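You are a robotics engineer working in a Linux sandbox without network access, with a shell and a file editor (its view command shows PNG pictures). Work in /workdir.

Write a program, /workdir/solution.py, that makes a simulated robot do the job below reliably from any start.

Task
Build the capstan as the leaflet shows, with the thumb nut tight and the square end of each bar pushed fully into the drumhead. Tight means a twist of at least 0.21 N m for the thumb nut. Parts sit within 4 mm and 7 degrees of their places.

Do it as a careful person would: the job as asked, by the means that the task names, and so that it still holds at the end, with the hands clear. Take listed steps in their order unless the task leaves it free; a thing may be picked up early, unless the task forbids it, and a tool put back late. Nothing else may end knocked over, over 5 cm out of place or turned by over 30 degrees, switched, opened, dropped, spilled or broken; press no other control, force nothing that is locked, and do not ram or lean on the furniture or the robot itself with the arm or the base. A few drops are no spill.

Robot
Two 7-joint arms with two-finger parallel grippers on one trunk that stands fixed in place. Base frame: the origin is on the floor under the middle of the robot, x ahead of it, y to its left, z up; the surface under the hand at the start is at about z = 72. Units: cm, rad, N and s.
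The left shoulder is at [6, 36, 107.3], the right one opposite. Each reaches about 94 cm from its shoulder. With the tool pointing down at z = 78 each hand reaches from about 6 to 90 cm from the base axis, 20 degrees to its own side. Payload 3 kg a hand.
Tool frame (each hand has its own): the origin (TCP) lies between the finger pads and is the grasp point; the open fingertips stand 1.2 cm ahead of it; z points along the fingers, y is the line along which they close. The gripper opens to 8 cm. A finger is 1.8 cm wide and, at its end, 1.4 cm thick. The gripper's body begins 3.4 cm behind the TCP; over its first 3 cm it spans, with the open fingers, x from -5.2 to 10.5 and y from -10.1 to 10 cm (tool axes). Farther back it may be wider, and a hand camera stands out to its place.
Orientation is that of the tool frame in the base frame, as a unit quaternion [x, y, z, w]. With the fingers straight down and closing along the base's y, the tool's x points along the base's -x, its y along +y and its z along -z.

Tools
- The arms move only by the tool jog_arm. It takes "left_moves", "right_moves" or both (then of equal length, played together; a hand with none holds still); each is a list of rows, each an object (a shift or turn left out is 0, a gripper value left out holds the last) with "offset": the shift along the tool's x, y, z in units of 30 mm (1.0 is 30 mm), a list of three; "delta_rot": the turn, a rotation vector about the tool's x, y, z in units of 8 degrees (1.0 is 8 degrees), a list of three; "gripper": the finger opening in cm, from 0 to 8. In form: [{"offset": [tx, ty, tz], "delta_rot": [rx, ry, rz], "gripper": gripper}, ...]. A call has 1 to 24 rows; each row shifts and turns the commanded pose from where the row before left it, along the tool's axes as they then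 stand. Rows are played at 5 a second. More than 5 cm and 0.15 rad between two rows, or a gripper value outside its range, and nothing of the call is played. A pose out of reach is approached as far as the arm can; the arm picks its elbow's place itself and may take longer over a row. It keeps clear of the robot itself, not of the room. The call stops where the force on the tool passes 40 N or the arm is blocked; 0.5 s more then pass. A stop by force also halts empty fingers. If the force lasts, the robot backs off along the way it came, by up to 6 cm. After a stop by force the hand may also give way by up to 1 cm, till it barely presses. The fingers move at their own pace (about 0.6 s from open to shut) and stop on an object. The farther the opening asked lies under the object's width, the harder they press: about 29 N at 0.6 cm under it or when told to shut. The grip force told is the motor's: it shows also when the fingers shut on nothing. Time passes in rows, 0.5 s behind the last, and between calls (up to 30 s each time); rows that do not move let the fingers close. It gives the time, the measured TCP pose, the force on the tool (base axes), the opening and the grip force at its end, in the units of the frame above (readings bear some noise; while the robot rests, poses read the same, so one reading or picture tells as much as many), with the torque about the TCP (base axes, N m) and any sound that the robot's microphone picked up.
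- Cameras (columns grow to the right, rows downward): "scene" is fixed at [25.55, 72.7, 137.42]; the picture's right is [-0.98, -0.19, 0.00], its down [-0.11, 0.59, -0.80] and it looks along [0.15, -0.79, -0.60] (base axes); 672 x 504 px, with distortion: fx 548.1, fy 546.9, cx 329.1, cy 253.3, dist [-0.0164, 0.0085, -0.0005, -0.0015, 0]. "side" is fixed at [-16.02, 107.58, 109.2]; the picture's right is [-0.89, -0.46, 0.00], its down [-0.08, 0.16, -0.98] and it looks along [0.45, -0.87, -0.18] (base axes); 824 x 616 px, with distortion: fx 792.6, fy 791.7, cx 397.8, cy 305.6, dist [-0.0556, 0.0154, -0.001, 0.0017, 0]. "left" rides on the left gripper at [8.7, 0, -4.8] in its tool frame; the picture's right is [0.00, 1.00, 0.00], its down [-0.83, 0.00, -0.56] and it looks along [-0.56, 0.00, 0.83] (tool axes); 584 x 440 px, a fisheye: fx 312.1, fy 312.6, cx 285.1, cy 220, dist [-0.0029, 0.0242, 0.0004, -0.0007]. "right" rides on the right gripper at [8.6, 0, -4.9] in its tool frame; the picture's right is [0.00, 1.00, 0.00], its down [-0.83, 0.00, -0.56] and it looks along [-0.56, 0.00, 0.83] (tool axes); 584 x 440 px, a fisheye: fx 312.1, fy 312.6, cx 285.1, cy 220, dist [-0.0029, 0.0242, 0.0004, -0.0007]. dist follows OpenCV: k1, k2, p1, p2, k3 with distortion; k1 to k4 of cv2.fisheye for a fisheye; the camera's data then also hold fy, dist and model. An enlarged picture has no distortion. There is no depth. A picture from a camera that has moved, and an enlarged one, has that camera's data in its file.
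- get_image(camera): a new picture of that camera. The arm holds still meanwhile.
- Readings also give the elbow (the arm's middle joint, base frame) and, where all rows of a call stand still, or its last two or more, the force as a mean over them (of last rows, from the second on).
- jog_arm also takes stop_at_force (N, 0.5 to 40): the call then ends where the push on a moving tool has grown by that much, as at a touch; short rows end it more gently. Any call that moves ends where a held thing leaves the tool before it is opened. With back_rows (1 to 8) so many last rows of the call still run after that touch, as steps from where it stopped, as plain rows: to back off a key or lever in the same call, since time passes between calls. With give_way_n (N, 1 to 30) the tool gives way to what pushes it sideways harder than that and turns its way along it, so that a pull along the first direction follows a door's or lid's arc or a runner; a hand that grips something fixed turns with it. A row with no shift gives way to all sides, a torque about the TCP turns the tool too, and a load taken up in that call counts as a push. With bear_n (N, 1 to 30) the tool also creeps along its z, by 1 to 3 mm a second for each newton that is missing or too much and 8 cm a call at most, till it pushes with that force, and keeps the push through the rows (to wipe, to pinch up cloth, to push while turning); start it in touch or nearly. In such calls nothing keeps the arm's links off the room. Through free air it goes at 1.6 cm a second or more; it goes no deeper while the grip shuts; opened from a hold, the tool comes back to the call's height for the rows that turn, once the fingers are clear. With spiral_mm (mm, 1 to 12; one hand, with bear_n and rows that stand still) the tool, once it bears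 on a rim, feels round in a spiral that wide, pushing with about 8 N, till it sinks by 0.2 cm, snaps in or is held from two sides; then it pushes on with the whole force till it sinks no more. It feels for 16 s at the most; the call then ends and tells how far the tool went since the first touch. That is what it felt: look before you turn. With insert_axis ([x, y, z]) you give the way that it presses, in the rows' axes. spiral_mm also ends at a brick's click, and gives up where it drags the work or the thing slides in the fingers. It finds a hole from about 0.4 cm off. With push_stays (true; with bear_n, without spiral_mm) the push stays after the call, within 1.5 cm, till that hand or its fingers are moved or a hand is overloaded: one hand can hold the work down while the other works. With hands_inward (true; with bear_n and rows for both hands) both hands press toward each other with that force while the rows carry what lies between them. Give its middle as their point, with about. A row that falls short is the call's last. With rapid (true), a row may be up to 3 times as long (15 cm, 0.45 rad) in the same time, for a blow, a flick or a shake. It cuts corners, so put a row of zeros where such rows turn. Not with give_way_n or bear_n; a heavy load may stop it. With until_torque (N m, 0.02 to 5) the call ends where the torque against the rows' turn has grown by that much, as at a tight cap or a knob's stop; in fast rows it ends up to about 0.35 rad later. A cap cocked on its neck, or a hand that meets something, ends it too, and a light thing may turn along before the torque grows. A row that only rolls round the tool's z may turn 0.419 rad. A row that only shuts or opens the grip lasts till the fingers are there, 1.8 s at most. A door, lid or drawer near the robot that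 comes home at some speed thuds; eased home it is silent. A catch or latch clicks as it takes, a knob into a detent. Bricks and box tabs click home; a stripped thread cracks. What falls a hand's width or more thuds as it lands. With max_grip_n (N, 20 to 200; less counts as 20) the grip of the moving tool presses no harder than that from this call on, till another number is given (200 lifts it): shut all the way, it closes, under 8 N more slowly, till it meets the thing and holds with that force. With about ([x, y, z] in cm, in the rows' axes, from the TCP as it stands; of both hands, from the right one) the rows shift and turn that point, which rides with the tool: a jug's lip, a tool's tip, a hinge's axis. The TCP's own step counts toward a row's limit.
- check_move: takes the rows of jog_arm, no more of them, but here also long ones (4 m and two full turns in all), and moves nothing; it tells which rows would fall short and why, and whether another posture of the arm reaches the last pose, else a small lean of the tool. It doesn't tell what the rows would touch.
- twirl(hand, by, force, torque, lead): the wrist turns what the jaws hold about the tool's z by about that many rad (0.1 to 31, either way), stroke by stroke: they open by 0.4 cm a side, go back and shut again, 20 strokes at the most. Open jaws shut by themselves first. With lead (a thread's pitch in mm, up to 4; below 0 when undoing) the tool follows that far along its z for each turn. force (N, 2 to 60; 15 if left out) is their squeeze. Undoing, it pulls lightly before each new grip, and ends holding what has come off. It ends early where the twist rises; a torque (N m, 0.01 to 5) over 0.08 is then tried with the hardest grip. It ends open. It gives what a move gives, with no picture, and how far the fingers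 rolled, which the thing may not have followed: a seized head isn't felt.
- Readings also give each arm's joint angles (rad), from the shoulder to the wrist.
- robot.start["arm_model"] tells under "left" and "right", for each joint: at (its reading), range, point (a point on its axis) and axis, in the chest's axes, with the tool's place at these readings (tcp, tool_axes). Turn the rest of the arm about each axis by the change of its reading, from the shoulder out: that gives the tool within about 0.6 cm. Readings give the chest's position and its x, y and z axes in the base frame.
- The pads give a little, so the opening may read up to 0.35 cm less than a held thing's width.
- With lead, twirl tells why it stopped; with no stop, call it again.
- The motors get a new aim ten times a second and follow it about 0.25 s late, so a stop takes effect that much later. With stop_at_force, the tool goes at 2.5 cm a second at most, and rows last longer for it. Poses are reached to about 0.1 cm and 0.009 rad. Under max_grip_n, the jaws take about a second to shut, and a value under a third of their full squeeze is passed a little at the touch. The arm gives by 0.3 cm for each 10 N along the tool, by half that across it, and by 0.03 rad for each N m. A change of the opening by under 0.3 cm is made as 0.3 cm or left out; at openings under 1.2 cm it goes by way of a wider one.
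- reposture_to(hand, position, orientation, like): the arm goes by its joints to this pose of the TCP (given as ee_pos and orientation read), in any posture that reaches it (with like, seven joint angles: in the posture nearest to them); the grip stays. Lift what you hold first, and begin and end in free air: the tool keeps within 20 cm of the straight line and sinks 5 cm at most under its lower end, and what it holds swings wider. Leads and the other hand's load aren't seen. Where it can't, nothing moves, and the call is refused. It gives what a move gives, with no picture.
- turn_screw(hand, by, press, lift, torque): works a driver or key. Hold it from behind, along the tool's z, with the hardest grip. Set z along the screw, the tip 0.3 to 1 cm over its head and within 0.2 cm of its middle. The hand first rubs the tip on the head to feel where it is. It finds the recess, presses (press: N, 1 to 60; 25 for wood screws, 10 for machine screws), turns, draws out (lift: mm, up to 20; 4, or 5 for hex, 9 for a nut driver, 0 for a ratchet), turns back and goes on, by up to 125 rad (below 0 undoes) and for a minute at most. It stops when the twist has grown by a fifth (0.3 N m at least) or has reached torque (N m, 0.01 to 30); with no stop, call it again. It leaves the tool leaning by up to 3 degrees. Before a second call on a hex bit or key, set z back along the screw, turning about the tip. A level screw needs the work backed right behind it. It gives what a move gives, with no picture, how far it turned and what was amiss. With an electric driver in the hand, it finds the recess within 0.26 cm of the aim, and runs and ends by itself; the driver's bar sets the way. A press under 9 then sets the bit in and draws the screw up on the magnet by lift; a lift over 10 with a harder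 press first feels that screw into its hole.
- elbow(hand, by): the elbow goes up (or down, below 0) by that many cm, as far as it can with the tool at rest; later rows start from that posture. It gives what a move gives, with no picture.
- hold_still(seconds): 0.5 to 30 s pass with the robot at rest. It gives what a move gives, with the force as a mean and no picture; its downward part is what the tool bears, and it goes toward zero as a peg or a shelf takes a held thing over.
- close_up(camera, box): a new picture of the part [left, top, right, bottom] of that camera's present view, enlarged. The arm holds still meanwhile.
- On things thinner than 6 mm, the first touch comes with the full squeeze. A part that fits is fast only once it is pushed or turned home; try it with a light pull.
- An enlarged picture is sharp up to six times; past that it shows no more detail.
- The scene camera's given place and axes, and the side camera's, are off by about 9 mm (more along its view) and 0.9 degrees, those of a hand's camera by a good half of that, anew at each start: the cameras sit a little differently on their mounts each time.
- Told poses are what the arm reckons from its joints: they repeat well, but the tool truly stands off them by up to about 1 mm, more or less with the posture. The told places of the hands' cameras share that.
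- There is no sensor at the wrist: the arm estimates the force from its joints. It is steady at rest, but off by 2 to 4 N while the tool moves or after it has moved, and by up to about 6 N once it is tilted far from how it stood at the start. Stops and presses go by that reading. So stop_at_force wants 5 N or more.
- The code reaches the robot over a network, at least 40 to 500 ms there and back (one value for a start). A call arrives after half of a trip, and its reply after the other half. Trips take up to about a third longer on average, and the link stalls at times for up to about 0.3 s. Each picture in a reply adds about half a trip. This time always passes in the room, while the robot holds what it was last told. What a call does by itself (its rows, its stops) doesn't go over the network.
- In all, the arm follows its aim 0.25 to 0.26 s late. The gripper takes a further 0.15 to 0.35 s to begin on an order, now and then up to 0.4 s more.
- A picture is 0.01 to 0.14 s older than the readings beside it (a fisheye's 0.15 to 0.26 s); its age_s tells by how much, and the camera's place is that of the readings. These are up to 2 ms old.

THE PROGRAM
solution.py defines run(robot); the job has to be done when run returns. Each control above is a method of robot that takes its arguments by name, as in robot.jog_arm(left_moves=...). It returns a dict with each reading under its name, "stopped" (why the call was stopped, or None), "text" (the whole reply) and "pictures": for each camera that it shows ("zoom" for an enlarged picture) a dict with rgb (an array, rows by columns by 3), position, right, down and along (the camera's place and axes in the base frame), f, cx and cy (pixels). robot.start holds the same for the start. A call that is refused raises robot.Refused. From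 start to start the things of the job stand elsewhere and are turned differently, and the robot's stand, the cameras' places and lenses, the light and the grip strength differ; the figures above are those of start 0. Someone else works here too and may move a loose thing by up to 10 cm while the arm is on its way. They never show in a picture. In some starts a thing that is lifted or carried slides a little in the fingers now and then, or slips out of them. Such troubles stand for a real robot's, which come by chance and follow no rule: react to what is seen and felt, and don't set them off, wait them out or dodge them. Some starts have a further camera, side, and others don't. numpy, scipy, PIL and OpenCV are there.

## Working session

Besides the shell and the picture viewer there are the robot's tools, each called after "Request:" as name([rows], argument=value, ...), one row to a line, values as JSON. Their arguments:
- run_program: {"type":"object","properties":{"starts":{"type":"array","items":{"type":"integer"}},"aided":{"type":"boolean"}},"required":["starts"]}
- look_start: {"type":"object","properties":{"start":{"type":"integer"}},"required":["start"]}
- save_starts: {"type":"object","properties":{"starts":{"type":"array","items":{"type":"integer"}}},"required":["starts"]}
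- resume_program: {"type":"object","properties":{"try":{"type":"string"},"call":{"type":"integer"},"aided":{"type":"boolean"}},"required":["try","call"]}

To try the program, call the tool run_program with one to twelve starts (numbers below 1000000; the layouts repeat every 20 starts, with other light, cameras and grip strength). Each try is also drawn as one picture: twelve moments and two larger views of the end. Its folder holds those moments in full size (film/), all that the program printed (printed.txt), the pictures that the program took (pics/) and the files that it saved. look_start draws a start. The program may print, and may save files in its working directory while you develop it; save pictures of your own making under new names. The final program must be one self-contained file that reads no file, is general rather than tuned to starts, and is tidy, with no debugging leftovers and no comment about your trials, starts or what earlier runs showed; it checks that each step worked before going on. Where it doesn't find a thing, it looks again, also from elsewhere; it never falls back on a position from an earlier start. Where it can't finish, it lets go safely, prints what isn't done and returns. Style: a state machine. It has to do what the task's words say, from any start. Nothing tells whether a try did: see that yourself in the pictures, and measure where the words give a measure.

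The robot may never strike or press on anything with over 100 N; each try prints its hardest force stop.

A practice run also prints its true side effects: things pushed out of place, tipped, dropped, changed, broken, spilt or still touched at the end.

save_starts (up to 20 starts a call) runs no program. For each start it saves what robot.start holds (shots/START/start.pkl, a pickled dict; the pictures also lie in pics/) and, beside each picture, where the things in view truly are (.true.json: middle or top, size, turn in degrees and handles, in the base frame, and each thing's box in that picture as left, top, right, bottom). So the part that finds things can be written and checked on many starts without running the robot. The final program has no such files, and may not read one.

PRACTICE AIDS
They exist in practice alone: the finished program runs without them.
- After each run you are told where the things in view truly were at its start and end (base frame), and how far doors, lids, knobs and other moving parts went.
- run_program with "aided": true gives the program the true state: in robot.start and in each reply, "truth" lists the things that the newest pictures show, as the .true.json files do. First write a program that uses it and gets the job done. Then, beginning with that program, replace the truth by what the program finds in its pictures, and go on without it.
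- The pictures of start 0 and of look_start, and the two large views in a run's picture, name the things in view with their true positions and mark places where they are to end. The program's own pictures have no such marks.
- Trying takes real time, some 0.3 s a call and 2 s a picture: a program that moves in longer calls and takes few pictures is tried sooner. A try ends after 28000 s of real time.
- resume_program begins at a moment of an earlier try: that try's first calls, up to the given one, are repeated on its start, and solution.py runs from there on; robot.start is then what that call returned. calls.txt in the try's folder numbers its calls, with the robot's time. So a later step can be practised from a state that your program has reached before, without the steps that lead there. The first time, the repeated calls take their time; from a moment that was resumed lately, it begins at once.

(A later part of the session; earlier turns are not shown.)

```bash
cd /workdir; cat src/a_geometry.py src/b_fit.py
```

```text
from copy import copy
from enum import Enum, auto
from functools import cached_property, lru_cache

import cv2
import numpy as np
from scipy import ndimage
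from scipy.optimize import least_squares, linear_sum_assignment
from scipy.spatial import ConvexHull, cKDTree
from scipy.spatial.transform import Rotation

# ----------------------------------------------------------------------------
# Poses (4 x 4 matrices, cm) and cameras
# ----------------------------------------------------------------------------

X, Y, Z = np.eye(3)


def pose(position=(0, 0, 0), rotation=None):
    matrix = np.eye(4)
    matrix[:3, 3] = position
    if rotation is not None:
        matrix[:3, :3] = rotation
    return matrix


def shift(x=0.0, y=0.0, z=0.0):
    return pose((x, y, z))


def turn(axis, degrees):
    return pose(rotation=Rotation.from_rotvec(np.radians(degrees) * axis).as_matrix())


def twist(step):
    """The pose given by a shift (cm) and a rotation vector (rad)."""
    return pose(step[:3], Rotation.from_rotvec(step[3:]).as_matrix())


def untwist(matrix):
    return np.r_[matrix[:3, 3], Rotation.from_matrix(matrix[:3, :3]).as_rotvec()]


def inverse(matrix):
    return np.linalg.inv(matrix)


def carry(matrix, points):
    return np.asarray(points, float) @ matrix[:3, :3].T + matrix[:3, 3]


def unit(vectors):
    vectors = np.asarray(vectors, float)
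    return vectors / np.maximum(np.linalg.norm(vectors, axis=-1, keepdims=True), 1e-12)


def wrap(degrees, period=360.0):
    return (degrees + period / 2) % period - period / 2


def heading(vector):
    return np.degrees(np.arctan2(vector[1], vector[0]))


def angle_between(a, b):
    return np.degrees(np.arccos(np.clip(unit(a) @ unit(b), -1, 1)))


def turn_between(a, b):
    return np.degrees(np.linalg.norm(untwist(inverse(a) @ b)[3:]))


def frame(position, z_axis, x_hint):
    """A pose with the given z axis and its x axis as near to x_hint as may be."""
    z_axis = unit(z_axis)
    y_axis = unit(np.cross(z_axis, x_hint))
    return pose(position, np.column_stack([np.cross(y_axis, z_axis), y_axis, z_axis]))


class View:
    """A picture with its lens and the place of its camera."""

    def __init__(self, picture):
        self.rgb = np.asarray(picture["rgb"], np.float32)
        self.height, self.width = self.rgb.shape[:2]
        axes = np.column_stack([picture["right"], picture["down"], picture["along"]])
        self.pose = pose(picture["position"], Rotation.from_matrix(axes).as_matrix())
        self.focal = np.array([picture["f"], picture.get("fy", picture["f"])], float)
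        self.centre = np.array([picture["cx"], picture["cy"]], float)
        self.fisheye = picture.get("model") == "fisheye"
        self.dist = np.array(picture.get("dist", np.zeros(5)), float)
        self.smooth = cv2.GaussianBlur(self.rgb, (0, 0), 0.8)

    @property
    def eye(self):
        return self.pose[:3, 3]

    def lens(self, q):
        """Pixels of points given in the camera's own frame."""
        k = self.dist
        if self.fisheye:
            r = np.maximum(np.hypot(q[..., 0], q[..., 1]), 1e-9)
            a = np.arctan2(r, q[..., 2])
            bent = a * (1 + k[0] * a**2 + k[1] * a**4 + k[2] * a**6 + k[3] * a**8)
            return q[..., :2] * (bent / r)[..., None] * self.focal + self.centre
        flat = q[..., :2] / np.maximum(q[..., 2:], 1e-3)
        if k.any():
            x, y = flat[..., 0], flat[..., 1]
            r2 = np.minimum(x * x + y * y, 2.0)
            gain = 1 + k[0] * r2 + k[1] * r2**2 + k[4] * r2**3
            flat = np.stack([x * gain + 2 * k[2] * x * y + k[3] * (r2 + 2 * x * x),
                             y * gain + 2 * k[3] * x * y + k[2] * (r2 + 2 * y * y)], -1)
        return flat * self.focal + self.centre

    def project(self, points):
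        return self.lens(carry(inverse(self.pose), points))

    def rays(self, pixels):
        """Unit directions in the base frame through the given pixels."""
        pixels = np.asarray(pixels, float)
        flat = (pixels - self.centre) / self.focal
        for _ in range(8 if self.dist.any() else 1):
            if self.fisheye:
                a = np.linalg.norm(flat, axis=-1, keepdims=True)
                q = np.concatenate([flat * np.sinc(a / np.pi), np.cos(a)], -1)
            else:
                q = np.concatenate([flat, np.ones_like(flat[..., :1])], -1)
            flat = flat + (pixels - self.lens(q)) / self.focal
        return unit(q) @ self.pose[:3, :3].T

    def on_level(self, pixels, z):
        """Where the rays through the pixels meet the level plane at height z."""
        rays = self.rays(pixels)
        return self.eye + rays * ((z - self.eye[2]) / np.minimum(rays[..., 2:], -1e-3))

    def shows(self, pixels, margin=2):
        return ((pixels[..., 0] >= margin) & (pixels[..., 0] < self.width - margin)
                & (pixels[..., 1] >= margin) & (pixels[..., 1] < self.height - margin))

    def colours(self, pixels):
        flat = pixels.reshape(-1, 2).T[::-1]
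        planes = [ndimage.map_coordinates(self.smooth[..., c], flat, order=1, mode="nearest")
                  for c in range(3)]
        return np.stack(planes, -1).reshape(pixels.shape[:-1] + (3,))


# ----------------------------------------------------------------------------
# Shapes: unions of convex solids
# ----------------------------------------------------------------------------

class Solid:
    """A convex solid of one material."""

    def __init__(self, points, material):
        self.points = np.asarray(points, float)
        self.material = material
        hull = ConvexHull(self.points)
        self.planes, face = np.unique(np.round(hull.equations, 5) + 0.0, axis=0, return_inverse=True)
        face = face.ravel()
        edges = [(*np.delete(corners, k), face[i], face[j])
                 for i, (corners, neighbours) in enumerate(zip(hull.simplices, hull.neighbors))
                 for k, j in enumerate(neighbours) if j > i and face[i] != face[j]]
        self.edges = np.array(edges)
        self.middle = self.points.mean(0)
        self.radius = np.linalg.norm(self.points - self.middle, axis=1).max()

    @cached_property
    def wire(self):
        """Points along the edges, about half a centimetre apart."""
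        ends = self.points[self.edges[:, :2]]
        points = np.concatenate([np.linspace(a, b, int(2 * np.linalg.norm(b - a)) + 2) for a, b in ends])
        return points[np.unique(np.round(points / 0.3), axis=0, return_index=True)[1]]

    def distance(self, points):
        """Roughly how far the nearest of the points is outside the solid; below 0 inside."""
        return np.min(np.max(points @ self.planes[:, :3].T + self.planes[:, 3], axis=1))

    def hit(self, eye, rays):
        """Distance along each ray to the solid (inf where it misses) and the face that it meets."""
        distance, face = np.full(len(rays), np.inf), np.zeros(len(rays), int)
        offset = self.middle - eye
        near = offset @ offset - (rays @ offset) ** 2 < self.radius**2
        if near.any():
            slope = rays[near] @ self.planes[:, :3].T
            gap = self.planes[:, :3] @ eye + self.planes[:, 3]
            reach = -gap / np.where(np.abs(slope) < 1e-9, 1e-9, slope)
            entries = np.where(slope <= -1e-9, reach, -np.inf)
            enter, leave = entries.max(1), np.where(slope > -1e-9, reach, np.inf).min(1)
            distance[near], face[near] = np.where((enter < leave) & (enter > 0), enter, np.inf), entries.argmax(1)
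        return distance, face

    def outline(self, eye, up, spacing):
        """Points and tangents of the outline seen from eye, and of creases between top and sides."""
        front = (self.planes[:, :3] @ eye + self.planes[:, 3] > 0)[self.edges[:, 2:]]
        rise = (self.planes[:, :3] @ up)[self.edges[:, 2:]]
        rim = self.edges[(front.sum(1) == 1) | (front.all(1) & (np.ptp(rise, axis=1) > 0.42))]
        start = self.points[rim[:, 0]]
        span = self.points[rim[:, 1]] - start
        seen = np.linalg.norm(np.cross(span, unit(start - eye)), axis=1)
        ends = np.cumsum(seen)
        marks = np.arange(spacing / 2, ends[-1], spacing) if len(rim) else np.zeros(0)
        which = np.searchsorted(ends, marks)
        share = 1 - (ends[which] - marks) / seen[which]
        return start[which] + span[which] * share[:, None], unit(span[which])


def box(xs, ys, zs, material):
    return Solid([(x, y, z) for x in xs for y in ys for z in zs], material)


def lathe(profile, material, sides=48, phase=0.0, place=np.eye(4)):
    """A convex solid round the z axis from (radius, height) pairs."""
    angles = np.radians(phase + np.arange(sides) * 360 / sides)
    points = [(r * np.cos(a), r * np.sin(a), z) for r, z in profile for a in angles]
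    return Solid(carry(place, points), material)


def slab(profile, thickness, material):
    """A convex plate in the x-z plane from its (x, z) corners."""
    return Solid([(x, y, z) for x, z in profile for y in (-thickness / 2, thickness / 2)], material)


class Body:
    """A shape at a pose."""

    def __init__(self, shape, place):
        self.shape, self.pose = shape, place

    @property
    def position(self):
        return self.pose[:3, 3]

    @property
    def points(self):
        return carry(self.pose, np.concatenate([solid.points for solid in self.shape]))

    @property
    def middle(self):
        points = np.concatenate([solid.points for solid in self.shape])
        return carry(self.pose, (points.min(0) + points.max(0)) / 2)


def cast(bodies, eye, rays):
    """For the first surface on each ray: distance, material, index of its body and how far it faces up."""
    distance, rise = np.full(len(rays), np.inf), np.ones(len(rays))
    material, owner = np.full(len(rays), "mat", object), np.full(len(rays), -1)
    for index, body in enumerate(bodies):
        own_eye, own_rays = carry(inverse(body.pose), eye), rays @ body.pose[:3, :3]
        for solid in body.shape:
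            reach, face = solid.hit(own_eye, own_rays)
            nearer = reach < distance
            distance[nearer], material[nearer], owner[nearer] = reach[nearer], solid.material, index
            rise[nearer] = solid.planes[face[nearer], :3] @ body.pose[2, :3]
    return distance, material, owner, rise


def clearance(body, others, enough=1.0):
    """The least gap between the body and the others, if it is under enough."""
    least = enough
    for other in others:
        there = inverse(other.pose) @ body.pose
        for own in body.shape:
            middle = carry(there, own.middle)
            for solid in other.shape:
                if solid.distance(middle[None]) < own.radius + least:
                    least = min(least, solid.distance(carry(there, own.wire)),
                                own.distance(carry(inverse(there), solid.wire)))
    return least


# ----------------------------------------------------------------------------
# Fitting shapes to the edges in pictures
# ----------------------------------------------------------------------------

# The colours of faces that look up. Only their ratios are used, so light and colour cast drop out.
COLOURS = {
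    "mat": (40, 44, 43), "deck": (110, 84, 55), "steel": (52, 50, 45), "iron": (38, 33, 28),
    "oak": (54, 30, 17), "brass": (105, 74, 24), "drum": (99, 60, 36), "red": (100, 37, 28),
    "ash": (108, 82, 41), "holder": (100, 96, 85), "pad": (44, 39, 33), "hand": (160, 148, 126),
    "vague": (60, 60, 60),
}
DARK = 5.0
MOSTLY_HUE = np.eye(3) - 0.7 / 3

# How far (cm) a hand may stand from where its joints put it.
ARM_PLAY = 0.04


def tint(colours):
    """Logarithmic colour in which brightness counts far less than hue."""
    return np.log(np.asarray(colours, float) + DARK) @ MOSTLY_HUE


def expected_edges(view, body, others, spacing=5.0):
    """The edges of the body that should show in a view: points, normals in the picture, colour steps."""
    eye = carry(inverse(body.pose), view.eye)
    pixel = np.linalg.norm(eye - body.shape[0].middle) / view.focal[0]
    parts = [solid.outline(eye, body.pose[2, :3], spacing * pixel) for solid in body.shape]
    points, tangents = (np.concatenate(part) for part in zip(*parts))
    pixels = view.project(carry(body.pose, points))
    along = unit(view.project(carry(body.pose, points + 0.01 * tangents)) - pixels)
    keep = view.shows(pixels, 5)
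    points, pixels, normals = points[keep], pixels[keep], along[keep, ::-1] * (1, -1)
    sides = np.concatenate([pixels + d * normals for d in (-0.7, 0.7, -2.5, 2.5)])
    reach, material, owner, rise = (a.reshape(4, -1) for a in cast([body, *others], view.eye, view.rays(sides)))
    colours = np.array([COLOURS[name] for name in material.ravel()], float).reshape(4, -1, 3)
    tints = tint(colours * np.exp(0.7 * (rise[..., None] - 1)))
    steps = tints[1] - tints[0]
    keep = (np.linalg.norm(steps, axis=1) > 0.15) & (material != "vague").all(0) & (owner[:2] == 0).any(0)
    keep &= (np.linalg.norm(tints[2:] - tints[:2], axis=2) < 0.12).all(0)
    keep &= (reach[:2] > np.linalg.norm(points - eye, axis=1) - 0.15 - 3 * pixel).all(0)
    return points[keep], normals[keep], steps[keep]


def find_edges(view, pixels, normals, steps, reach):
    """Along each normal, the offset of the picture's edge that best shows the colour step."""
    offsets = np.arange(-np.ceil(reach) - 3, np.ceil(reach) + 3.1, 0.5)
    line = pixels[:, None] + offsets[:, None] * normals[:, None]
    beside = normals[:, None, ::-1] * (1.5, -1.5)
    profile = sum(view.colours(line + k * beside) for k in (-1, 0, 1)) / 3
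    slope = np.linalg.norm(profile[:, 6:-4] - profile[:, 4:-6], axis=2)
    tints = tint(profile)
    seen = tints[:, 10:] - tints[:, :-10]
    size, wanted = np.linalg.norm(seen, axis=2), np.linalg.norm(steps, axis=1)[:, None]
    likeness = np.einsum("nmc,nc->nm", seen, steps) / (size * wanted + 1e-9)
    score = np.clip((likeness - 0.5) * 2, 0, 1) * np.minimum(size / wanted, 1)
    offsets = offsets[5:-5]
    peak = (slope[:, 1:-1] >= slope[:, :-2]) & (slope[:, 1:-1] > slope[:, 2:]) & (slope[:, 1:-1] > 0.8)
    score = score[:, 1:-1] * peak * view.shows(line[:, 6:-6])
    best = np.argmax(score * np.exp(-0.7 * (offsets[1:-1] / reach) ** 2), axis=1)
    rows = np.arange(len(best))
    a, b, c = (slope[rows, best + k] for k in range(3))
    fine = 0.25 * (a - c) / np.minimum(a - 2 * b + c, -1e-6)
    return offsets[best + 1] + np.clip(fine, -0.5, 0.5), score[rows, best] > 0.25


def adjust(pairs, others, arrange, spread, reach):
    """Fit parameters so that each (view, body) pair's edges lie on those in the picture.

    arrange(parameters) sets the poses, spread is each parameter's expected size and reach (cm)
    is how far the edges may be off at first. Gives the share of the edges that were found.
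    """
    spread = np.asarray(spread, float)
    values = np.zeros(len(spread))
    share = 0.0
    for stage in (reach, 0.6 * reach, 0.3 * reach, 0.12 * reach, 0.0, 0.0):
        arrange(values)
        matches, expected = [], 0
        for view, body in pairs:
            points, normals, steps = expected_edges(view, body, [o for o in others if o is not body])
            expected += len(points)
            if len(points):
                places = carry(body.pose, points)
                window = max(3.0, stage * view.focal[0] / np.linalg.norm(places.mean(0) - view.eye))
                pixels = view.project(places)
                offset, good = find_edges(view, pixels, normals, steps, window)
                goal = np.sum(pixels * normals, 1) + offset
                matches.append((view, body, points[good], normals[good], goal[good], window))
        if sum(len(m[2]) for m in matches) < 12:
            return 0.0
        scale = np.concatenate([np.full(len(m[2]), m[5] / 4) for m in matches])

        def misses(trial):
            arrange(trial)
            return np.concatenate([np.sum(view.project(carry(body.pose, points)) * normals, 1) - goal
                                   for view, body, points, normals, goal, _ in matches])

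        miss = misses(values)
        slopes = np.column_stack([(misses(values + 1e-3 * step) - miss) / 1e-3 for step in np.diag(spread)])
        change = np.zeros(len(spread))
        for _ in range(8):
            weight = 1 / (1 + ((miss + slopes @ change) / scale) ** 2) ** 2 / (8 * scale**2)
            normal = slopes.T @ (slopes * weight[:, None]) + np.eye(len(spread))
            change = -np.linalg.solve(normal, slopes.T @ (weight * miss) + values / spread)
        values = values + change * spread
        share = np.sum(np.abs(misses(values)) < 1.5) / expected
    return share


def fit(views, body, others, spread, reach, pivot=None):
    """Move the body onto its edges; spread is in cm and degrees, in the axes of pivot."""
    start = body.pose
    pivot = start if pivot is None else pivot
    spread = np.asarray(spread, float) * np.repeat([1, np.pi / 180], 3)
    free = spread > 0
    views = [copy(view) for view in views]
    places = [view.pose for view in views]

    def arrange(values):
        step = np.zeros(6)
        step[free] = values[:free.sum()]
        body.pose = pivot @ twist(step) @ inverse(pivot) @ start
        for view, place, play in zip(views, places, values[free.sum():].reshape(-1, 2)):
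            view.pose = place @ shift(*play)

    plays = np.full(2 * len(views) if len(views) > 1 else 0, ARM_PLAY)
    return adjust([(view, body) for view in views], others, arrange, np.r_[spread[free], plays], reach)


def refit(views, body, others, spread, jumps, pivot=None):
    """Like fit, for a body that may also have made one of the jumps, given in the axes of pivot."""
    start = body.pose
    pivot = start if pivot is None else pivot
    results = []
    for jump in (np.eye(4), *jumps):
        body.pose = pivot @ jump @ inverse(pivot) @ start
        share = fit(views, body, others, spread, 0.4, pivot)
        results.append((share - (0.04 if results else 0.0), share, body.pose))
    _, share, body.pose = max(results, key=lambda result: result[0])
    return share


def agreement(views, body, others):
    """The share of the body's edges that the pictures show just where they should be."""
    found = []
    for view in views:
        points, normals, steps = expected_edges(view, body, others)
        if len(points):
            offset, good = find_edges(view, view.project(carry(body.pose, points)), normals, steps, 4.0)
            found.append(good & (np.abs(offset) < 2.5))
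    return np.concatenate(found).mean() if found else 0.0
```

```bash
cd /workdir; cat src/c_parts.py src/d_search.py
```

```text
# ----------------------------------------------------------------------------
# The parts of the kit (cm)
# ----------------------------------------------------------------------------

CORNER = 1 / np.cos(np.pi / 6)
DECK_TOP, DISC_TOP, BARREL_TOP, KEY_TOP, STUD_TOP = 1.6, 2.8, 7.6, 9.0, 11.7
BARREL_FLAT = 1.8

# The origin is under the middle of the base; a slot lies along x.
BARREL = [
    box((-6.5, 6.5), (-6.5, 6.5), (1.0, DECK_TOP), "deck"),
    box((-6.5, 6.5), (-6.5, 6.5), (0.0, 1.0), "steel"),
    lathe([(4.7, DECK_TOP), (4.7, DISC_TOP)], "iron", 64),
    lathe([(BARREL_FLAT * CORNER, DISC_TOP), (BARREL_FLAT * CORNER, BARREL_TOP)], "oak", 6, 30),
    lathe([(0.8 * CORNER, BARREL_TOP), (0.8 * CORNER, KEY_TOP - 0.2), (0.63 * CORNER, KEY_TOP)], "oak", 6, 30),
    lathe([(0.4, KEY_TOP), (0.4, STUD_TOP - 0.1), (0.3, STUD_TOP)], "brass", 24),
]

# The origin is at the foot of the straight back; x points away from the barrel.
WHELP_HEIGHT = 5.8
WHELP = [
    slab([(0.12, 0), (2.03, 0), (2.15, 0.12), (2.15, 1.3), (1.62, 2.7), (0, 2.7), (0, 0.12)], 0.8, "red"),
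    slab([(0, 2.7), (1.62, 2.7), (1.32, 4.4), (0, 4.4)], 0.8, "red"),
    slab([(0, 4.4), (1.32, 4.4), (1.67, 4.6), (1.67, WHELP_HEIGHT), (0, WHELP_HEIGHT)], 0.8, "red"),
]
HOLDER = [box((-0.5, 2.65), (-0.9, 0.9), (0.0, 1.0), "holder")]
WHELP_IN_HOLDER = [slab([(0, 1.0), (2.15, 1.0), (2.15, 1.3), (1.62, 2.7), (0, 2.7)], 0.8, "red"), *WHELP[1:], *HOLDER]

# The origin is under the middle; a bar hole lies along x.
DRUM_RADIUS, DRUM_TOP, HUB_TOP, HOLE_LEVEL, HOLE_MOUTH = 4.4, 2.2, 3.3, 1.25, 1.04
DRUMHEAD = [lathe([(DRUM_RADIUS, low), (DRUM_RADIUS, high)], material, 64) for low, high, material in
            ((0.0, 0.2, "drum"), (0.2, 0.5, "iron"), (0.5, 1.8, "drum"), (1.8, 2.1, "iron"), (2.1, DRUM_TOP, "drum"))]
DRUMHEAD.append(lathe([(2.1, DRUM_TOP), (2.1, HUB_TOP)], "iron"))

# The origin is under the middle; a corner lies along x.
NUT = [lathe([(1.41, 0.38), (1.41, 1.28), (1.21, 1.58)], "brass", 12), lathe([(1.0, 0.0), (1.0, 0.38)], "brass", 24)]

# The origin is the middle of the square end; x runs to the handle.
BAR_LENGTH = 10.4
BAR = [
    Solid([(x, a * s, b * s) for x, s in ((0, 0.27), (0.15, 0.4), (4.2, 0.4)) for a in (-1, 1) for b in (-1, 1)], "ash"),
    lathe([(0.4, 4.2), (0.33, BAR_LENGTH - 0.18), (0.18, BAR_LENGTH)], "ash", 20, place=turn(Y, 90)),
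]
RAILS = [box((x - 0.35, x + 0.35), (-2.1, 2.1), (-1.2, -0.4), "holder") for x in (2.0, 8.4)]

# The gripper behind its fingers, with the camera on its stick, in the tool frame.
PALM = [box((-2.0, 2.0), (-10.1, 10.1), (-12.0, -3.4), "vague"), box((-5.3, 7.0), (-3.5, 3.5), (-16.0, -4.5), "vague")]
CAMERA = box((-2.0, 2.0), (-2.0, 2.0), (-3.0, 0.6), "vague")


@lru_cache(None)
def finger_shape(opening):
    """Both fingers in the tool frame; faces that aren't modelled closely are vague."""
    shape = []
    for side in (-1, 1):
        for top, inner, outer, material in ((-0.53, 0.35, 0.96, "pad"), (-0.53, 0.02, 0.35, "vague"),
                                            (-0.6, 0.96, 1.43, "hand")):
            corners = [(0.88, top), (-0.9, top), (0.88, 0.92), (-0.9, 0.92), (0.58, 1.22), (-0.6, 1.22)]
            shape.append(Solid([(x, side * (opening / 2 + y), z) for x, z in corners for y in (inner, outer)], material))
        arm = [(0.9, 0.85, -0.6), (0.9, 1.5, -0.6), (1.1, 1.6, -3.4), (1.1, 3.2, -2.4), (1.1, 3.2, -3.4)]
        shape.append(Solid([(a * x, side * (opening / 2 + y), z) for x, y, z in arm for a in (-1, 1)], "vague"))
    return shape


# ----------------------------------------------------------------------------
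# Finding loose things by colour and outline
# ----------------------------------------------------------------------------

TABLE_LEVEL, MAT_LEVEL = 72.0, 72.9
CELL = 0.15

# Logarithms of red and blue over green, less those of the mat.
HUES = {"mat": (0.0, 0.0), "table": (0.17, -0.14), "deck": (0.36, -0.41), "drum": (0.6, -0.47),
        "red": (1.0, -0.25), "ash": (0.35, -0.62), "brass": (0.43, -0.95)}


def hue(colours):
    logs = np.log(np.asarray(colours, float) + 2.0)
    return logs[..., ::2] - logs[..., 1:2]


def mat_hue(view):
    """The mat is the bluest wide patch before the robot."""
    spots = np.stack(np.meshgrid(np.arange(35.0, 75.0), np.arange(-30.0, 30.0), MAT_LEVEL), -1).reshape(-1, 3)
    pixels = view.project(spots)
    hues = hue(view.colours(pixels[view.shows(pixels)]))
    blueness = hues[:, 1] - hues[:, 0]
    return np.median(hues[blueness > np.percentile(blueness, 60)], axis=0)


def resting(shape, tip, yaws):
    """The shape tipped over as given, on the mat with its middle above the origin, at each of the yaws."""
    body = Body(shape, tip)
    settled = shift(*-body.middle[:2], MAT_LEVEL - body.points[:, 2].min()) @ tip
    return [Body(shape, turn(Z, yaw) @ settled) for yaw in yaws]


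class Kind:
    """A sort of thing: its shape, its hues, the ways in which it can rest and the share of edges that shows it."""

    def __init__(self, name, shape, hues, rests, tries=3, enough=0.42):
        self.name, self.shape, self.hues, self.tries, self.enough = name, shape, hues, tries, enough
        self.rests = [body for tip, yaws in rests for body in resting(shape, tip, yaws)]
        self.radius = np.linalg.norm(self.rests[0].points - self.rests[0].middle, axis=1).max()


UPRIGHT = np.eye(4)
ALL_ROUND = range(0, 360, 15)
BARRELS = Kind("barrel", BARREL, ["deck"], [(UPRIGHT, range(0, 90, 6))])
WHELPS = Kind("whelp", WHELP, ["red"], [(tip, ALL_ROUND) for tip in (
    UPRIGHT, turn(X, 90), turn(X, -90), turn(Y, -90), turn(Y, 84), turn(X, 180))])
WHELPS.rests += resting(WHELP_IN_HOLDER, UPRIGHT, ALL_ROUND)
DRUMHEADS = Kind("drumhead", DRUMHEAD, ["drum"], [
    (UPRIGHT, [0]), (turn(Y, 11), range(0, 360, 45)), (turn(X, 180), [0]), (turn(Y, 90), ALL_ROUND)])
NUTS = Kind("thumb nut", NUT, ["brass", "ash"], [
    (UPRIGHT, [0]), (turn(X, 180), [0]), (turn(Y, 35), range(0, 360, 45)), (turn(Y, 90), range(0, 360, 30))], 12, 0.3)
BARS = Kind("bar", BAR, ["ash", "brass", "deck"], [(UPRIGHT, range(0, 360, 5))])


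class Plan:
    """A view laid flat on the mat, between two corners: the hue that is seen against each cell."""

    def __init__(self, view, low, high):
        self.eye, self.low = view.eye, np.asarray(low, float)
        xs, ys = (np.arange(a, b, CELL) for a, b in zip(low, high))
        pixels = view.project(np.stack(np.meshgrid(xs, ys, MAT_LEVEL), -1)[:, :, 0])
        hues = hue(view.colours(pixels)) - view.white
        self.seen = view.shows(pixels)
        self.hues = np.argmin([np.sum((hues - value) ** 2, -1) for value in HUES.values()], axis=0)

    def mask(self, names):
        return self.seen & np.isin(self.hues, [list(HUES).index(name) for name in names])

    def cells(self, points):
        drop = np.maximum(self.eye[2] - points[..., 2:], 0.5)
        flat = self.eye[:2] + (points[..., :2] - self.eye[:2]) * (self.eye[2] - MAT_LEVEL) / drop
        return (flat - self.low) / CELL

    def point(self, cell, z):
        flat = self.low + CELL * np.asarray(cell)
        return np.r_[self.eye[:2] + (flat - self.eye[:2]) * (self.eye[2] - z) / (self.eye[2] - MAT_LEVEL), z]

    def draw(self, body, hues=None, corner=(0, 0), size=None):
        """The cells in which the body shows one of the hues, or shows at all."""
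        canvas = np.zeros(self.seen.shape if size is None else size, np.uint8)
        for solid in sorted(body.shape, key=lambda solid: body.pose[2, :3] @ solid.middle):
            outline = cv2.convexHull(np.int32(8 * (self.cells(carry(body.pose, solid.points)) - corner)))
            cv2.fillConvexPoly(canvas, outline, int(hues is None or solid.material in hues), shift=3)
        return canvas


def grown(mask, cells):
    return cv2.dilate(np.uint8(mask), cv2.getStructuringElement(cv2.MORPH_ELLIPSE, (2 * cells + 1,) * 2))


def evidence_of(plan, kind, known):
    """For each cell 1 where it shows the kind's hue, -1 where it shows another and 0 where it tells nothing."""
    unsure = ~plan.seen
    for body in known:
        unsure |= grown(plan.draw(body), 3) > 0
    mask = cv2.morphologyEx(np.uint8(plan.mask(kind.hues) & ~unsure), cv2.MORPH_OPEN, np.ones((2, 2)))
    return np.float32(np.where(unsure, 0, 2.0 * mask - 1))


def slide(plan, kind, evidence, body, reach):
    """Slide a body by up to reach to where it best covers the evidence: score, share covered and the body there."""
    cells, margin = plan.cells(body.points), int(reach / CELL)
    corner = np.floor(cells.min(0)).astype(int) - 3
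    size = np.ceil(cells.max(0)).astype(int) + 4 - corner
    inside = plan.draw(body, kind.hues, corner, size[::-1])
    window = cv2.warpAffine(evidence, np.c_[np.eye(2), margin - corner], (size + 2 * margin).tolist(), flags=cv2.INTER_NEAREST)
    scores = (cv2.matchTemplate(window, np.float32(inside), cv2.TM_CCORR)
              - cv2.matchTemplate(np.maximum(window, 0), np.float32(grown(inside, 2) - inside), cv2.TM_CCORR) / 2)
    _, score, _, place = cv2.minMaxLoc(scores)
    middle = body.middle
    moved = plan.point(plan.cells(middle) + place - margin, middle[2])
    return score, score / max(inside.sum(), 1), Body(body.shape, pose(moved - middle) @ body.pose)


def spot(plan, kind, known=()):
    """Roughly where things of a kind are on the plan. Wooden patches that run off it are the floor."""
    evidence = evidence_of(plan, kind, known)
    labels, _ = ndimage.label(plan.mask(["deck", "ash", "brass"]))
    rim = np.r_[labels[0], labels[-1], labels[:, 0], labels[:, -1]]
    mask = (evidence > 0) & ~np.isin(labels, rim[rim > 0])
    smallest = max(0.5, 0.06 * kind.radius**2) / CELL**2
    things = []
    for _ in range(20):
        labels, count = ndimage.label(grown(mask, 1))
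        areas = ndimage.sum(mask, labels, np.arange(1, count + 1))
        if count == 0 or areas.max() < smallest:
            break
        blob = mask & (labels == 1 + np.argmax(areas))
        cells = np.argwhere(blob)[:, ::-1]
        reach = 0.5 + CELL * np.abs(cells - cells.mean(0)).max()
        bodies = (Body(rest.shape, shift(*plan.point(cells.mean(0), rest.middle[2])[:2]) @ rest.pose) for rest in kind.rests)
        own = np.minimum(evidence, blob)
        _, covered, best = max((slide(plan, kind, own, body, reach) for body in bodies), key=lambda match: match[0])
        explained = grown(plan.draw(best), 2) > 0
        if covered < 0.3 or not (explained & blob).any():
            mask &= ~blob
        else:
            mask &= ~explained
            evidence[explained] = 0
            things.append(best)
    return things


def crossing(eyes, points):
    """Where lines of sight through the points come nearest to each other, and by how much they miss."""
    across = [np.eye(3) - np.outer(ray, ray) for ray in unit(np.subtract(points, eyes))]
    nearest = np.linalg.solve(sum(across) + 1e-4 * np.eye(3), sum(a @ point + 1e-4 * point / len(points) for a, point in zip(across, points)))
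    return nearest, max(np.linalg.norm(a @ (nearest - point)) for a, point in zip(across, points))


def guess_poses(views, kind, point, known, reach=2.5):
    """The poses near a point that best explain the outlines in all the views, the likeliest first."""
    plans = [Plan(view, point[:2] - 14, point[:2] + 14) for view in views]
    evidences = [evidence_of(plan, kind, known) for plan in plans]
    matches = []
    for rest in kind.rests:
        body = Body(rest.shape, shift(*point[:2]) @ rest.pose)
        scores, covers, slid = zip(*(slide(plan, kind, evidence, body, reach) for plan, evidence in zip(plans, evidences)))
        middle, miss = crossing([view.eye for view in views], [each.middle for each in slid])
        if np.mean(covers) > 0.25 and TABLE_LEVEL - 0.7 < MAT_LEVEL + middle[2] - body.middle[2] < MAT_LEVEL + 3.5:
            matches.append((sum(scores) / (1 + miss), Body(rest.shape, pose(middle - body.middle) @ body.pose)))
    guesses = []
    for score, body in sorted(matches, key=lambda match: -match[0]):
        alike = [guess for guess in guesses if guess.shape is body.shape and np.allclose(guess.pose[2, :3], body.pose[2, :3])]
        distinct = len(alike) < kind.tries and all(turn_between(body.pose, guess.pose) > 25 for guess in alike)
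        if distinct and score > 0.5 * max(match[0] for match in matches):
            guesses.append(body)
    return guesses


def locate(views, kind, point, known, others):
    """The thing of a kind near a point, fitted to its edges, and the share of them that was found."""
    found = [(0.0, 0.0, None)]
    for guess in guess_poses(views, kind, point, known):
        share = fit(views, guess, others, (0.4, 0.4, 0.4, 8, 8, 8), 0.6, pivot=pose(guess.middle))
        edges = sum(len(expected_edges(view, guess, others)[0]) for view in views)
        found.append((edges * share**3, share, guess))
    _, share, body = max(found, key=lambda item: item[0])
    for level in (TABLE_LEVEL, MAT_LEVEL) if body else ():
        gap = body.points[:, 2].min() - level
        if abs(gap) < 0.35:
            body.pose = shift(z=-gap) @ body.pose
    return share, body
```

```bash
cd /workdir; cat src/e_hand.py src/f_bench.py
```

```text
# ----------------------------------------------------------------------------
# The arms and hands
# ----------------------------------------------------------------------------

DOWN = np.diag([-1.0, 1.0, -1.0, 1.0])
OUT_OF_REACH = 1000.0
FREE_LEVEL = MAT_LEVEL + 15.0


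class Trouble(Exception):
    """A step did not go as planned."""


def stance(position, yaw, tilt=0.0):
    """A tool pose with the fingers down; its camera stands out opposite to yaw and rises with tilt."""
    return pose(position) @ turn(Z, yaw) @ turn(Y, tilt) @ DOWN


def yaw_of(tool):
    return heading(tool[:3, 1]) - 90


class Arm:
    """The joints of one arm: what it can reach, and in which posture."""

    def __init__(self, start, side):
        model = start["arm_model"][side]
        self.sign = 1 if side == "left" else -1
        self.zero, self.points, self.axes = (np.array(model[key], float) for key in ("at", "point", "axis"))
        self.limits = np.array(model["range"]).T + [[0.1], [-0.1]]
        self.home = pose(model["tcp"], np.array(model["tool_axes"]).T)
        self.chest = pose(start["chest position"], np.array(start["chest axes"]).T)
        self.shoulder = carry(self.chest, self.points[0])

    def chain(self, joints):
        """The tool's pose, and a point on each joint's axis with that axis."""
        link, points, axes = self.chest, [], []
        for point, axis, angle in zip(self.points, self.axes, joints - self.zero):
            points.append(carry(link, point))
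            axes.append(link[:3, :3] @ axis)
            rotation = cv2.Rodrigues(axis * angle)[0]
            link = link @ pose(point - rotation @ point, rotation)
        return link @ self.home, np.array(points), np.array(axes)

    def bearing(self, point):
        return heading(point - self.shoulder)

    def stretch(self, tool):
        """The least distance from shoulder to wrist for a tool pose; the straight arm has 71.9."""
        x, y, z = carry(inverse(tool), self.shoulder)
        return np.hypot(np.hypot(x, y) - 8.8, z + 20.7)

    def posture(self, tool):
        """Joint angles for a tool pose, with the elbow upright or else leaning inward; None if there are none."""
        if not 21.8 < self.stretch(tool) < 71.0:
            return None

        def misses(joints, weight):
            there = self.chain(joints)[0]
            turned = cv2.Rodrigues(there[:3, :3] @ tool[:3, :3].T)[0].ravel()
            return np.r_[(there - tool)[:3, 3], 30 * turned, weight * joints[2]]

        def slopes(joints, weight):
            there, points, axes = self.chain(joints)
            return np.vstack([np.cross(axes, there[:3, 3] - points).T, 30 * axes.T, weight * np.eye(7)[2]])

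        bearing = self.bearing(tool[:3, 3])
        roll = wrap(self.sign * (yaw_of(tool) - bearing) + 23) - 23
        joints = np.clip(np.radians([-self.sign * bearing, 15, 0, 115, 0, 45, roll]), *self.limits)
        for weight in (1.0, 0.2):
            result = least_squares(misses, joints, slopes, self.limits, ftol=1e-4, max_nfev=40, args=(weight,))
            joints = result.x
            if np.linalg.norm(result.fun[:6]) < 0.1:
                return joints
        return None

    def strain(self, tool):
        """Near 0 for an easy pose; grows as the arm straightens, folds up or leans."""
        joints = self.posture(tool)
        if joints is None:
            return OUT_OF_REACH
        _, points, _ = self.chain(joints)
        across = unit(np.cross(points[1] - points[3], points[5] - points[3]))
        stretch = self.stretch(tool)
        return np.exp((stretch - 68.0) / 2) + np.exp((22.0 - stretch) / 2) + 2 * across[2] ** 2


class Hand:
    """One arm with its gripper, its camera and the part that it holds."""

    def __init__(self, robot, readings, side):
        self.robot, self.readings, self.side = robot, readings, side
        self.arm = Arm(robot.start, side)
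        self.aim = self.pose
        self.lens = View(robot.start["pictures"][side])
        self.mount = inverse(self.pose) @ self.lens.pose
        self.corner = stance((34, 36 * self.arm.sign, 106), 0)
        self.white = self.load = self.grip = None
        self.doubt = 0.0

    def reading(self, name):
        return np.array(self.readings[f"{self.side}_{name}"], float)

    @property
    def pose(self):
        return pose(self.reading("ee_pos"), Rotation.from_quat(self.reading("orientation")).as_matrix())

    @property
    def opening(self):
        return float(self.reading("grip_width"))

    @property
    def fingers(self):
        return Body(finger_shape(round(max(self.opening, 0.1), 1)), self.pose)

    @property
    def held(self):
        """The part in the fingers, in the base frame; load has it in the tool frame."""
        return Body(self.load.shape, self.pose @ self.load.pose)

    def reluctance(self, point):
        """Grows near the corner in which the other hand waits, and when this hand has just failed."""
        return self.doubt + np.exp((16 - np.linalg.norm(point[:2] - self.corner[:2, 3] * (1, -1))) / 3)

    def room(self, tool, opening, obstacles):
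        """The least gap that the gripper and its camera would leave at a pose."""
        return min(clearance(Body(finger_shape(round(opening, 1)) + PALM, tool), obstacles),
                   clearance(Body([CAMERA], tool @ self.mount), obstacles))

    def lowest(self, tool, opening=None):
        """The height of the lowest point of the gripper and its load at a pose."""
        fingers = self.fingers.shape if opening is None else finger_shape(round(opening, 1))
        points = [carry(self.mount, CAMERA.points), *(solid.points for solid in fingers + PALM)]
        if self.load:
            points.append(self.load.points)
        return carry(tool, np.concatenate(points))[:, 2].min()

    def call(self, control, **arguments):
        """Use a control that moves this hand; tells why it stopped early, if it did."""
        try:
            reply = getattr(self.robot, control)(**arguments)
        except self.robot.Refused as refusal:
            return f"refused: {refusal}"
        self.readings.update(reply)
        self.aim = self.pose
        if self.load and self.opening < self.grip.width - 0.35:
            self.load = None
            raise Trouble(f"the part has slipped out of the {self.side} hand")
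        return reply["stopped"]

    def path(self, goals, step):
        """Poses from the present aim through the goals, no further apart than one row may be."""
        poses = [self.aim]
        for goal in goals:
            start = poses[-1]
            way = untwist(inverse(start) @ goal)
            count = np.ceil(max(np.linalg.norm(way[:3]) / step, np.linalg.norm(way[3:]) / min(0.14, step / 10), 1e-3))
            poses += [start @ twist(way * share) for share in np.arange(1, count + 1) / count]
        return poses

    def play(self, poses, opening=None, **options):
        """Lead the tool through the poses; tells why it stopped early, if it did."""
        steps = [untwist(inverse(a) @ b) for a, b in zip(poses, poses[1:])]
        rows = [{"offset": (s[:3] / 3).tolist(), "delta_rot": (np.degrees(s[3:]) / 8).tolist()} for s in steps]
        if opening is not None:
            rows[0]["gripper"] = float(min(opening, 8.0))
        stopped = None
        for first in range(0, len(rows), 24):
            stopped = stopped or self.call("jog_arm", **{f"{self.side}_moves": rows[first:first + 24]}, **options)
        miss = untwist(inverse(poses[-1]) @ self.pose)
        if not stopped and "bear_n" not in options and np.linalg.norm(miss[:3]) < 0.6:
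            self.aim = poses[-1] @ twist(0.25 * miss)
        return stopped

    def arrive(self, goal, stopped):
        if stopped:
            raise Trouble(f"the {self.side} hand was stopped: {stopped}")
        if np.linalg.norm((self.pose - goal)[:3, 3]) > 1.0 or turn_between(self.pose, goal) > 4:
            raise Trouble(f"the {self.side} hand falls short of its goal")

    def go(self, *goals, step=4.5, opening=None):
        """Move in straight lines through free air."""
        poses = self.path(goals, step)
        self.arrive(goals[-1], self.play(poses + poses[-1:], opening))

    def swing(self, goal, floor, splits=4):
        """Move by the joints into a chosen posture, in stages wherever the hand would sag under floor."""
        start, end = self.reading("joint angles"), self.arm.posture(goal)
        if end is None:
            raise Trouble(f"the {self.side} hand cannot reach its goal")
        passed = [self.arm.chain(joints)[0] for joints in np.linspace(start, end, 11)]
        if splits and min(map(self.lowest, passed)) < floor:
            halfway = stance((self.aim + goal)[:3, 3] / 2, yaw_of(passed[5]))
            self.swing(self.over(halfway, floor + 2), floor, splits - 1)
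            self.swing(goal, floor, splits - 1)
        else:
            stopped = self.call("reposture_to", hand=self.side, position=goal[:3, 3].tolist(),
                                orientation=Rotation.from_matrix(goal[:3, :3]).as_quat().tolist(), like=end.tolist())
            if stopped and stopped.startswith("refused"):
                self.go(goal)
            else:
                self.arrive(goal, stopped)

    def over(self, tool, level):
        """The pose raised till all that hangs from the arm is above level, and kept well within reach."""
        raised = shift(z=max(0.0, level - self.lowest(tool))) @ tool
        outward = unit((raised[:3, 3] - self.arm.shoulder) * (1, 1, 0))
        stretch = self.arm.stretch(raised)
        return pose(outward * (np.clip(stretch, 23.5, 69.5) - stretch)) @ raised

    def travel(self, goal, opening=None):
        """Rise above all that stands on the bench, go across and come down to the goal."""
        start, end = self.over(self.aim, FREE_LEVEL), self.over(goal, FREE_LEVEL)
        if turn_between(start, end) < 20 and np.linalg.norm((end - start)[:3, 3]) < 12:
            self.go(start, end, goal, opening=opening)
            return
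        if not np.allclose(start, self.aim, atol=0.2) or abs((opening or self.opening) - self.opening) > 0.4:
            self.go(start, opening=opening)
        self.swing(end, FREE_LEVEL - 1.3)
        if not np.allclose(end, goal, atol=0.2):
            self.go(goal)

    def feel(self, goal, force, step=0.5):
        """Move until the goal is reached or the push has grown by force; true at a touch."""
        return bool(self.play(self.path([goal], step), stop_at_force=force))

    def set_fingers(self, opening):
        self.play([self.aim] * 3, opening)

    def park(self):
        if np.linalg.norm((self.pose - self.corner)[:3, 3]) > 2:
            self.travel(self.corner)

    def camera_stance(self, point, yaw, tilt, distance):
        """The tool pose from which the camera has the point in its middle at that distance."""
        tool = stance((0, 0, 0), yaw, tilt)
        return pose(point - carry(tool @ self.mount, distance * Z)) @ tool

    def look(self, points=None):
        """A picture from the hand's camera, enlarged to just show the points if there are any."""
        if points is None:
            picture = self.robot.get_image(camera=self.side)["pictures"][self.side]
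        else:
            pixels = self.lens.lens(carry(inverse(self.pose @ self.mount), points))
            size = np.array([self.lens.width, self.lens.height]) - 1
            low, high = np.clip(pixels.min(0), 0, size), np.clip(pixels.max(0), 0, size)
            half = np.clip(np.max(high - low) / 2 + 8, 40, size / 2)
            middle = np.clip((low + high) / 2, half, size - half)
            window = [int(value) for value in (*(middle - half), *(middle + half))]
            picture = self.robot.close_up(camera=self.side, box=window)["pictures"]["zoom"]
        view = View(picture)
        view.tool, view.fingers = self.pose, self.fingers
        view.pose = view.tool @ self.mount
        if self.white is None:
            self.white = mat_hue(view)
        view.white = self.white
        return view


# ----------------------------------------------------------------------------
# What is known of the bench
# ----------------------------------------------------------------------------

HOLE_DEPTH = 2.4
SIXTHS = range(0, 360, 60)


class Place:
    """Where a part belongs, in the barrel's frame; turns are the yaws that it may have there."""

    def __init__(self, kind, name, where, turns=(0,)):
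        self.kind, self.name, self.where, self.turns = kind, name, where, turns
        self.filled = False
        self.tight = kind is not NUTS

    def is_met_by(self, part, bench):
        """Whether the part sits here well within the tolerance."""
        if part is None or not self.tight:
            return False
        miss = inverse(bench.seat(self)) @ part.pose
        return np.linalg.norm(miss[:3, 3]) < 0.27 and angle_between(miss[:3, 2], Z) < 5


def leaflet_places():
    """The places in the order of the leaflet's steps."""
    whelp = shift(BARREL_FLAT + 0.03, 0, DECK_TOP)
    bar = shift(DRUM_RADIUS - HOLE_DEPTH, 0, BARREL_TOP + HOLE_LEVEL)
    return [*(Place(WHELPS, f"whelp {n + 1}", turn(Z, yaw) @ whelp) for n, yaw in enumerate(SIXTHS)),
            Place(DRUMHEADS, "drumhead", shift(z=BARREL_TOP), SIXTHS),
            Place(NUTS, "thumb nut", shift(z=BARREL_TOP + HUB_TOP), range(0, 360, 30)),
            *(Place(BARS, f"bar {n + 1}", turn(Z, yaw) @ bar) for n, yaw in enumerate(SIXTHS))]


def hole_yaw(views, drumhead, others):
    """By how many degrees the bar holes in the rim are turned from the drumhead's x axis."""
    angles = np.radians(np.arange(0, 360, 0.25))
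    outward = np.column_stack([np.cos(angles), np.sin(angles), 0 * angles])
    half = round(4 * np.degrees(HOLE_MOUTH / 2 / DRUM_RADIUS))
    score = np.zeros(240)
    for view in views:
        rings = [carry(drumhead.pose, DRUM_RADIUS * outward + (HOLE_LEVEL + z) * Z) for z in (-0.2, 0, 0.15, 0.3)]
        pixels = view.project(np.array(rings))
        light = np.log(view.colours(pixels).sum(-1) + DARK).mean(0)
        sight = rings[1] - view.eye
        facing = -np.sum(unit(sight) * (outward @ drumhead.pose[:3, :3].T), 1)
        free = cast([view.fingers, *others], view.eye, unit(sight))[0] > np.linalg.norm(sight, axis=1)
        seen = ndimage.minimum_filter1d((facing > 0.15) & free & view.shows(pixels).all(0), 25, mode="wrap")
        rise = ndimage.gaussian_filter1d(light, 3, order=1, mode="wrap") * facing * seen
        score += (np.roll(rise, -half) - np.roll(rise, half)).reshape(6, -1).sum(0)
    return wrap(np.argmax(score) / 4, 60), score.max()


def find_mat(views):
    """The mat as a flat box."""
    corners = []
    for view in views:
        plan = Plan(view, (20, -60), (100, 60))
        mask = cv2.morphologyEx(np.uint8(plan.mask(["mat"])), cv2.MORPH_OPEN, np.ones((9, 9)))
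        labels, count = ndimage.label(grown(mask, 6))
        if count:
            patch = (mask > 0) & (labels == 1 + np.argmax(np.bincount(labels.ravel())[1:]))
            spans = [np.nonzero(counts > 0.25 * counts.max())[0][[0, -1]] for counts in (patch.sum(0), patch.sum(1))]
            corners.append(plan.low + CELL * np.transpose(spans))
    if not corners:
        raise Trouble("the mat is not in view")
    low, high = np.concatenate(corners).min(0) - 0.25, np.concatenate(corners).max(0) + 0.25
    return Body([box(*zip(low, high), (TABLE_LEVEL, MAT_LEVEL), "mat")], np.eye(4))


def search_barrel(views, mat, fitted):
    """The barrel as wide pictures show it, with the parts that have been fitted (given in its frame)."""
    low, high = mat.points[:, :2].min(0), mat.points[:, :2].max(0)
    found = [(0.0, None)]
    for view in views:
        for barrel in spot(Plan(view, low - 8, high + 8), BARRELS):
            for place in (barrel.pose, barrel.pose @ turn(Z, 90)):
                guess = Body(BARREL, place)
                around = [view.fingers, *(Body(part.shape, place @ part.pose) for part in fitted)]
                found.append((fit([view], guess, around, (1, 1, 0.3, 0, 0, 5), 1.5), guess))
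    share, barrel = max(found, key=lambda item: item[0])
    if share < 0.5:
        raise Trouble("the barrel is not in view")
    return barrel


def calibrate_camera(hand, views, barrel):
    """Fit the camera's mount and the barrel's place to views from all round; gives the share of edges found."""
    for reach in (1.5, 0.3):
        mount, place = hand.mount, shift(z=MAT_LEVEL - barrel.position[2]) @ barrel.pose

        def arrange(values):
            hand.mount, barrel.pose = mount @ twist(values[:6]), place @ shift(*values[6:8]) @ turn(Z, values[8])
            for view, play in zip(views, values[9:].reshape(-1, 2)):
                view.pose = view.tool @ hand.mount @ shift(*play)

        spread = [0.5, 0.5, 0.5, 0.01, 0.01, 0.01, 0.7, 0.7, 2.0] + [ARM_PLAY] * (2 * len(views))
        share = adjust([(view, barrel) for view in views], [], arrange, spread, reach)
        barrel.pose = max((barrel.pose, barrel.pose @ turn(Z, 90)), key=lambda place: agreement(
            views, Body(BARREL[3:4], place), [Body(BARREL[:3], place)]))
    return share


class Bench:
    """The barrel with what has been fitted to it, the mat and the loose parts."""

    def __init__(self, barrel, mat):
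        self.barrel, self.mat = barrel, mat
        self.places = leaflet_places()
        self.loose = {kind: [] for kind in (DRUMHEADS, WHELPS, BARS, NUTS)}
        self.stands = []

    @property
    def bounds(self):
        return self.mat.points[:, :2].min(0), self.mat.points[:, :2].max(0)

    def seat(self, place):
        return self.barrel.pose @ place.where

    def built(self, but=None):
        fitted = [place for place in self.places if place.filled and place is not but]
        return [self.barrel] + [Body(place.kind.shape, self.seat(place)) for place in fitted]

    def things(self, but=None):
        """All that stands on the mat, except for one loose part."""
        loose = [body for bodies in self.loose.values() for body in bodies if body is not but]
        return self.built() + self.stands + loose

    def track_barrel(self, views, others, reach):
        """Correct the barrel's pose by the views; false if they don't show it there."""
        barrel = Body(BARREL, self.barrel.pose)
        seen = fit(views, barrel, [*others, *self.built()[1:]], (reach, reach, 0.15, 0.2, 0.2, 1), reach) > 0.4
        if seen:
            self.barrel = barrel
        return seen

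    def follow_barrel(self, views):
        """Make sure of the barrel in wide pictures, and search for it if it has been moved."""
        around = self.built()[1:]
        if max(fit([view], Body(BARREL, self.barrel.pose), around, (0.3, 0.3, 0.3, 0, 0, 1), 0.6) for view in views) < 0.5:
            fitted = [Body(place.kind.shape, place.where) for place in self.places if place.filled]
            found = search_barrel(views, self.mat, fitted).pose
            self.barrel.pose = min((found @ turn(Z, yaw) for yaw in range(0, 360, 90)),
                                   key=lambda place: turn_between(place, self.barrel.pose))

    def find_holes(self, view, others):
        """Put the places of the bars where the drumhead, which has some play on its key, has its holes."""
        seat = next(place for place in self.places if place.kind is DRUMHEADS)
        drumhead = Body(DRUMHEAD, self.seat(seat))
        around = [view.fingers, *others, *self.built(but=seat)]
        fit([view], drumhead, around, (0.1, 0.1, 0.05, 0.2, 0.2, 0), 0.3)
        turned, strength = hole_yaw([view], drumhead, around)
        if strength > 0.05 and abs(turned) < 7:
            play = inverse(self.barrel.pose) @ drumhead.pose @ turn(Z, turned) @ inverse(seat.where)
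            for place, drawn in zip(self.places, leaflet_places()):
                if place.kind is BARS:
                    place.where = play @ drawn.where

    def occupant(self, place, views):
        """The part that the views show in a place or part way in, if there is one."""
        part = Body(place.kind.shape, self.seat(place))
        out = X if place.kind is BARS else Z
        jumps = [pose(out * way) for way in (0.5, 1.0, 1.5)]
        around = [*(view.fingers for view in views[-1:] if len(views) == 1), *self.built(but=place)]
        return part if refit(views, part, around, (0.15, 0.15, 0.15, 2, 2, 2), jumps) > 0.8 * place.kind.enough else None

    def take_stock(self, views):
        """Note the loose parts that the views show on the mat and the table round it, short of the leaflet."""
        low, high = self.bounds
        plans = [Plan(view, low - (8, 14), high + (5, 14)) for view in views]
        for bodies in self.loose.values():
            bodies.clear()
        for kind, bodies in self.loose.items():
            if all(place.filled for place in self.places if place.kind is kind):
                continue
            sighted = []
            for plan in plans:
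                for body in spot(plan, kind, self.things()):
                    distance = np.linalg.norm(body.middle - plan.eye)
                    if body.middle[0] < high[0] + 3 and all(distance < np.linalg.norm(body.middle - other.eye) + 3 for other in plans):
                        sighted.append((distance, body))
            for _, body in sorted(sighted, key=lambda sighting: sighting[0]):
                if all(np.linalg.norm((body.middle - other.middle)[:2]) > 2.5 for other in bodies):
                    bodies.append(body)
```

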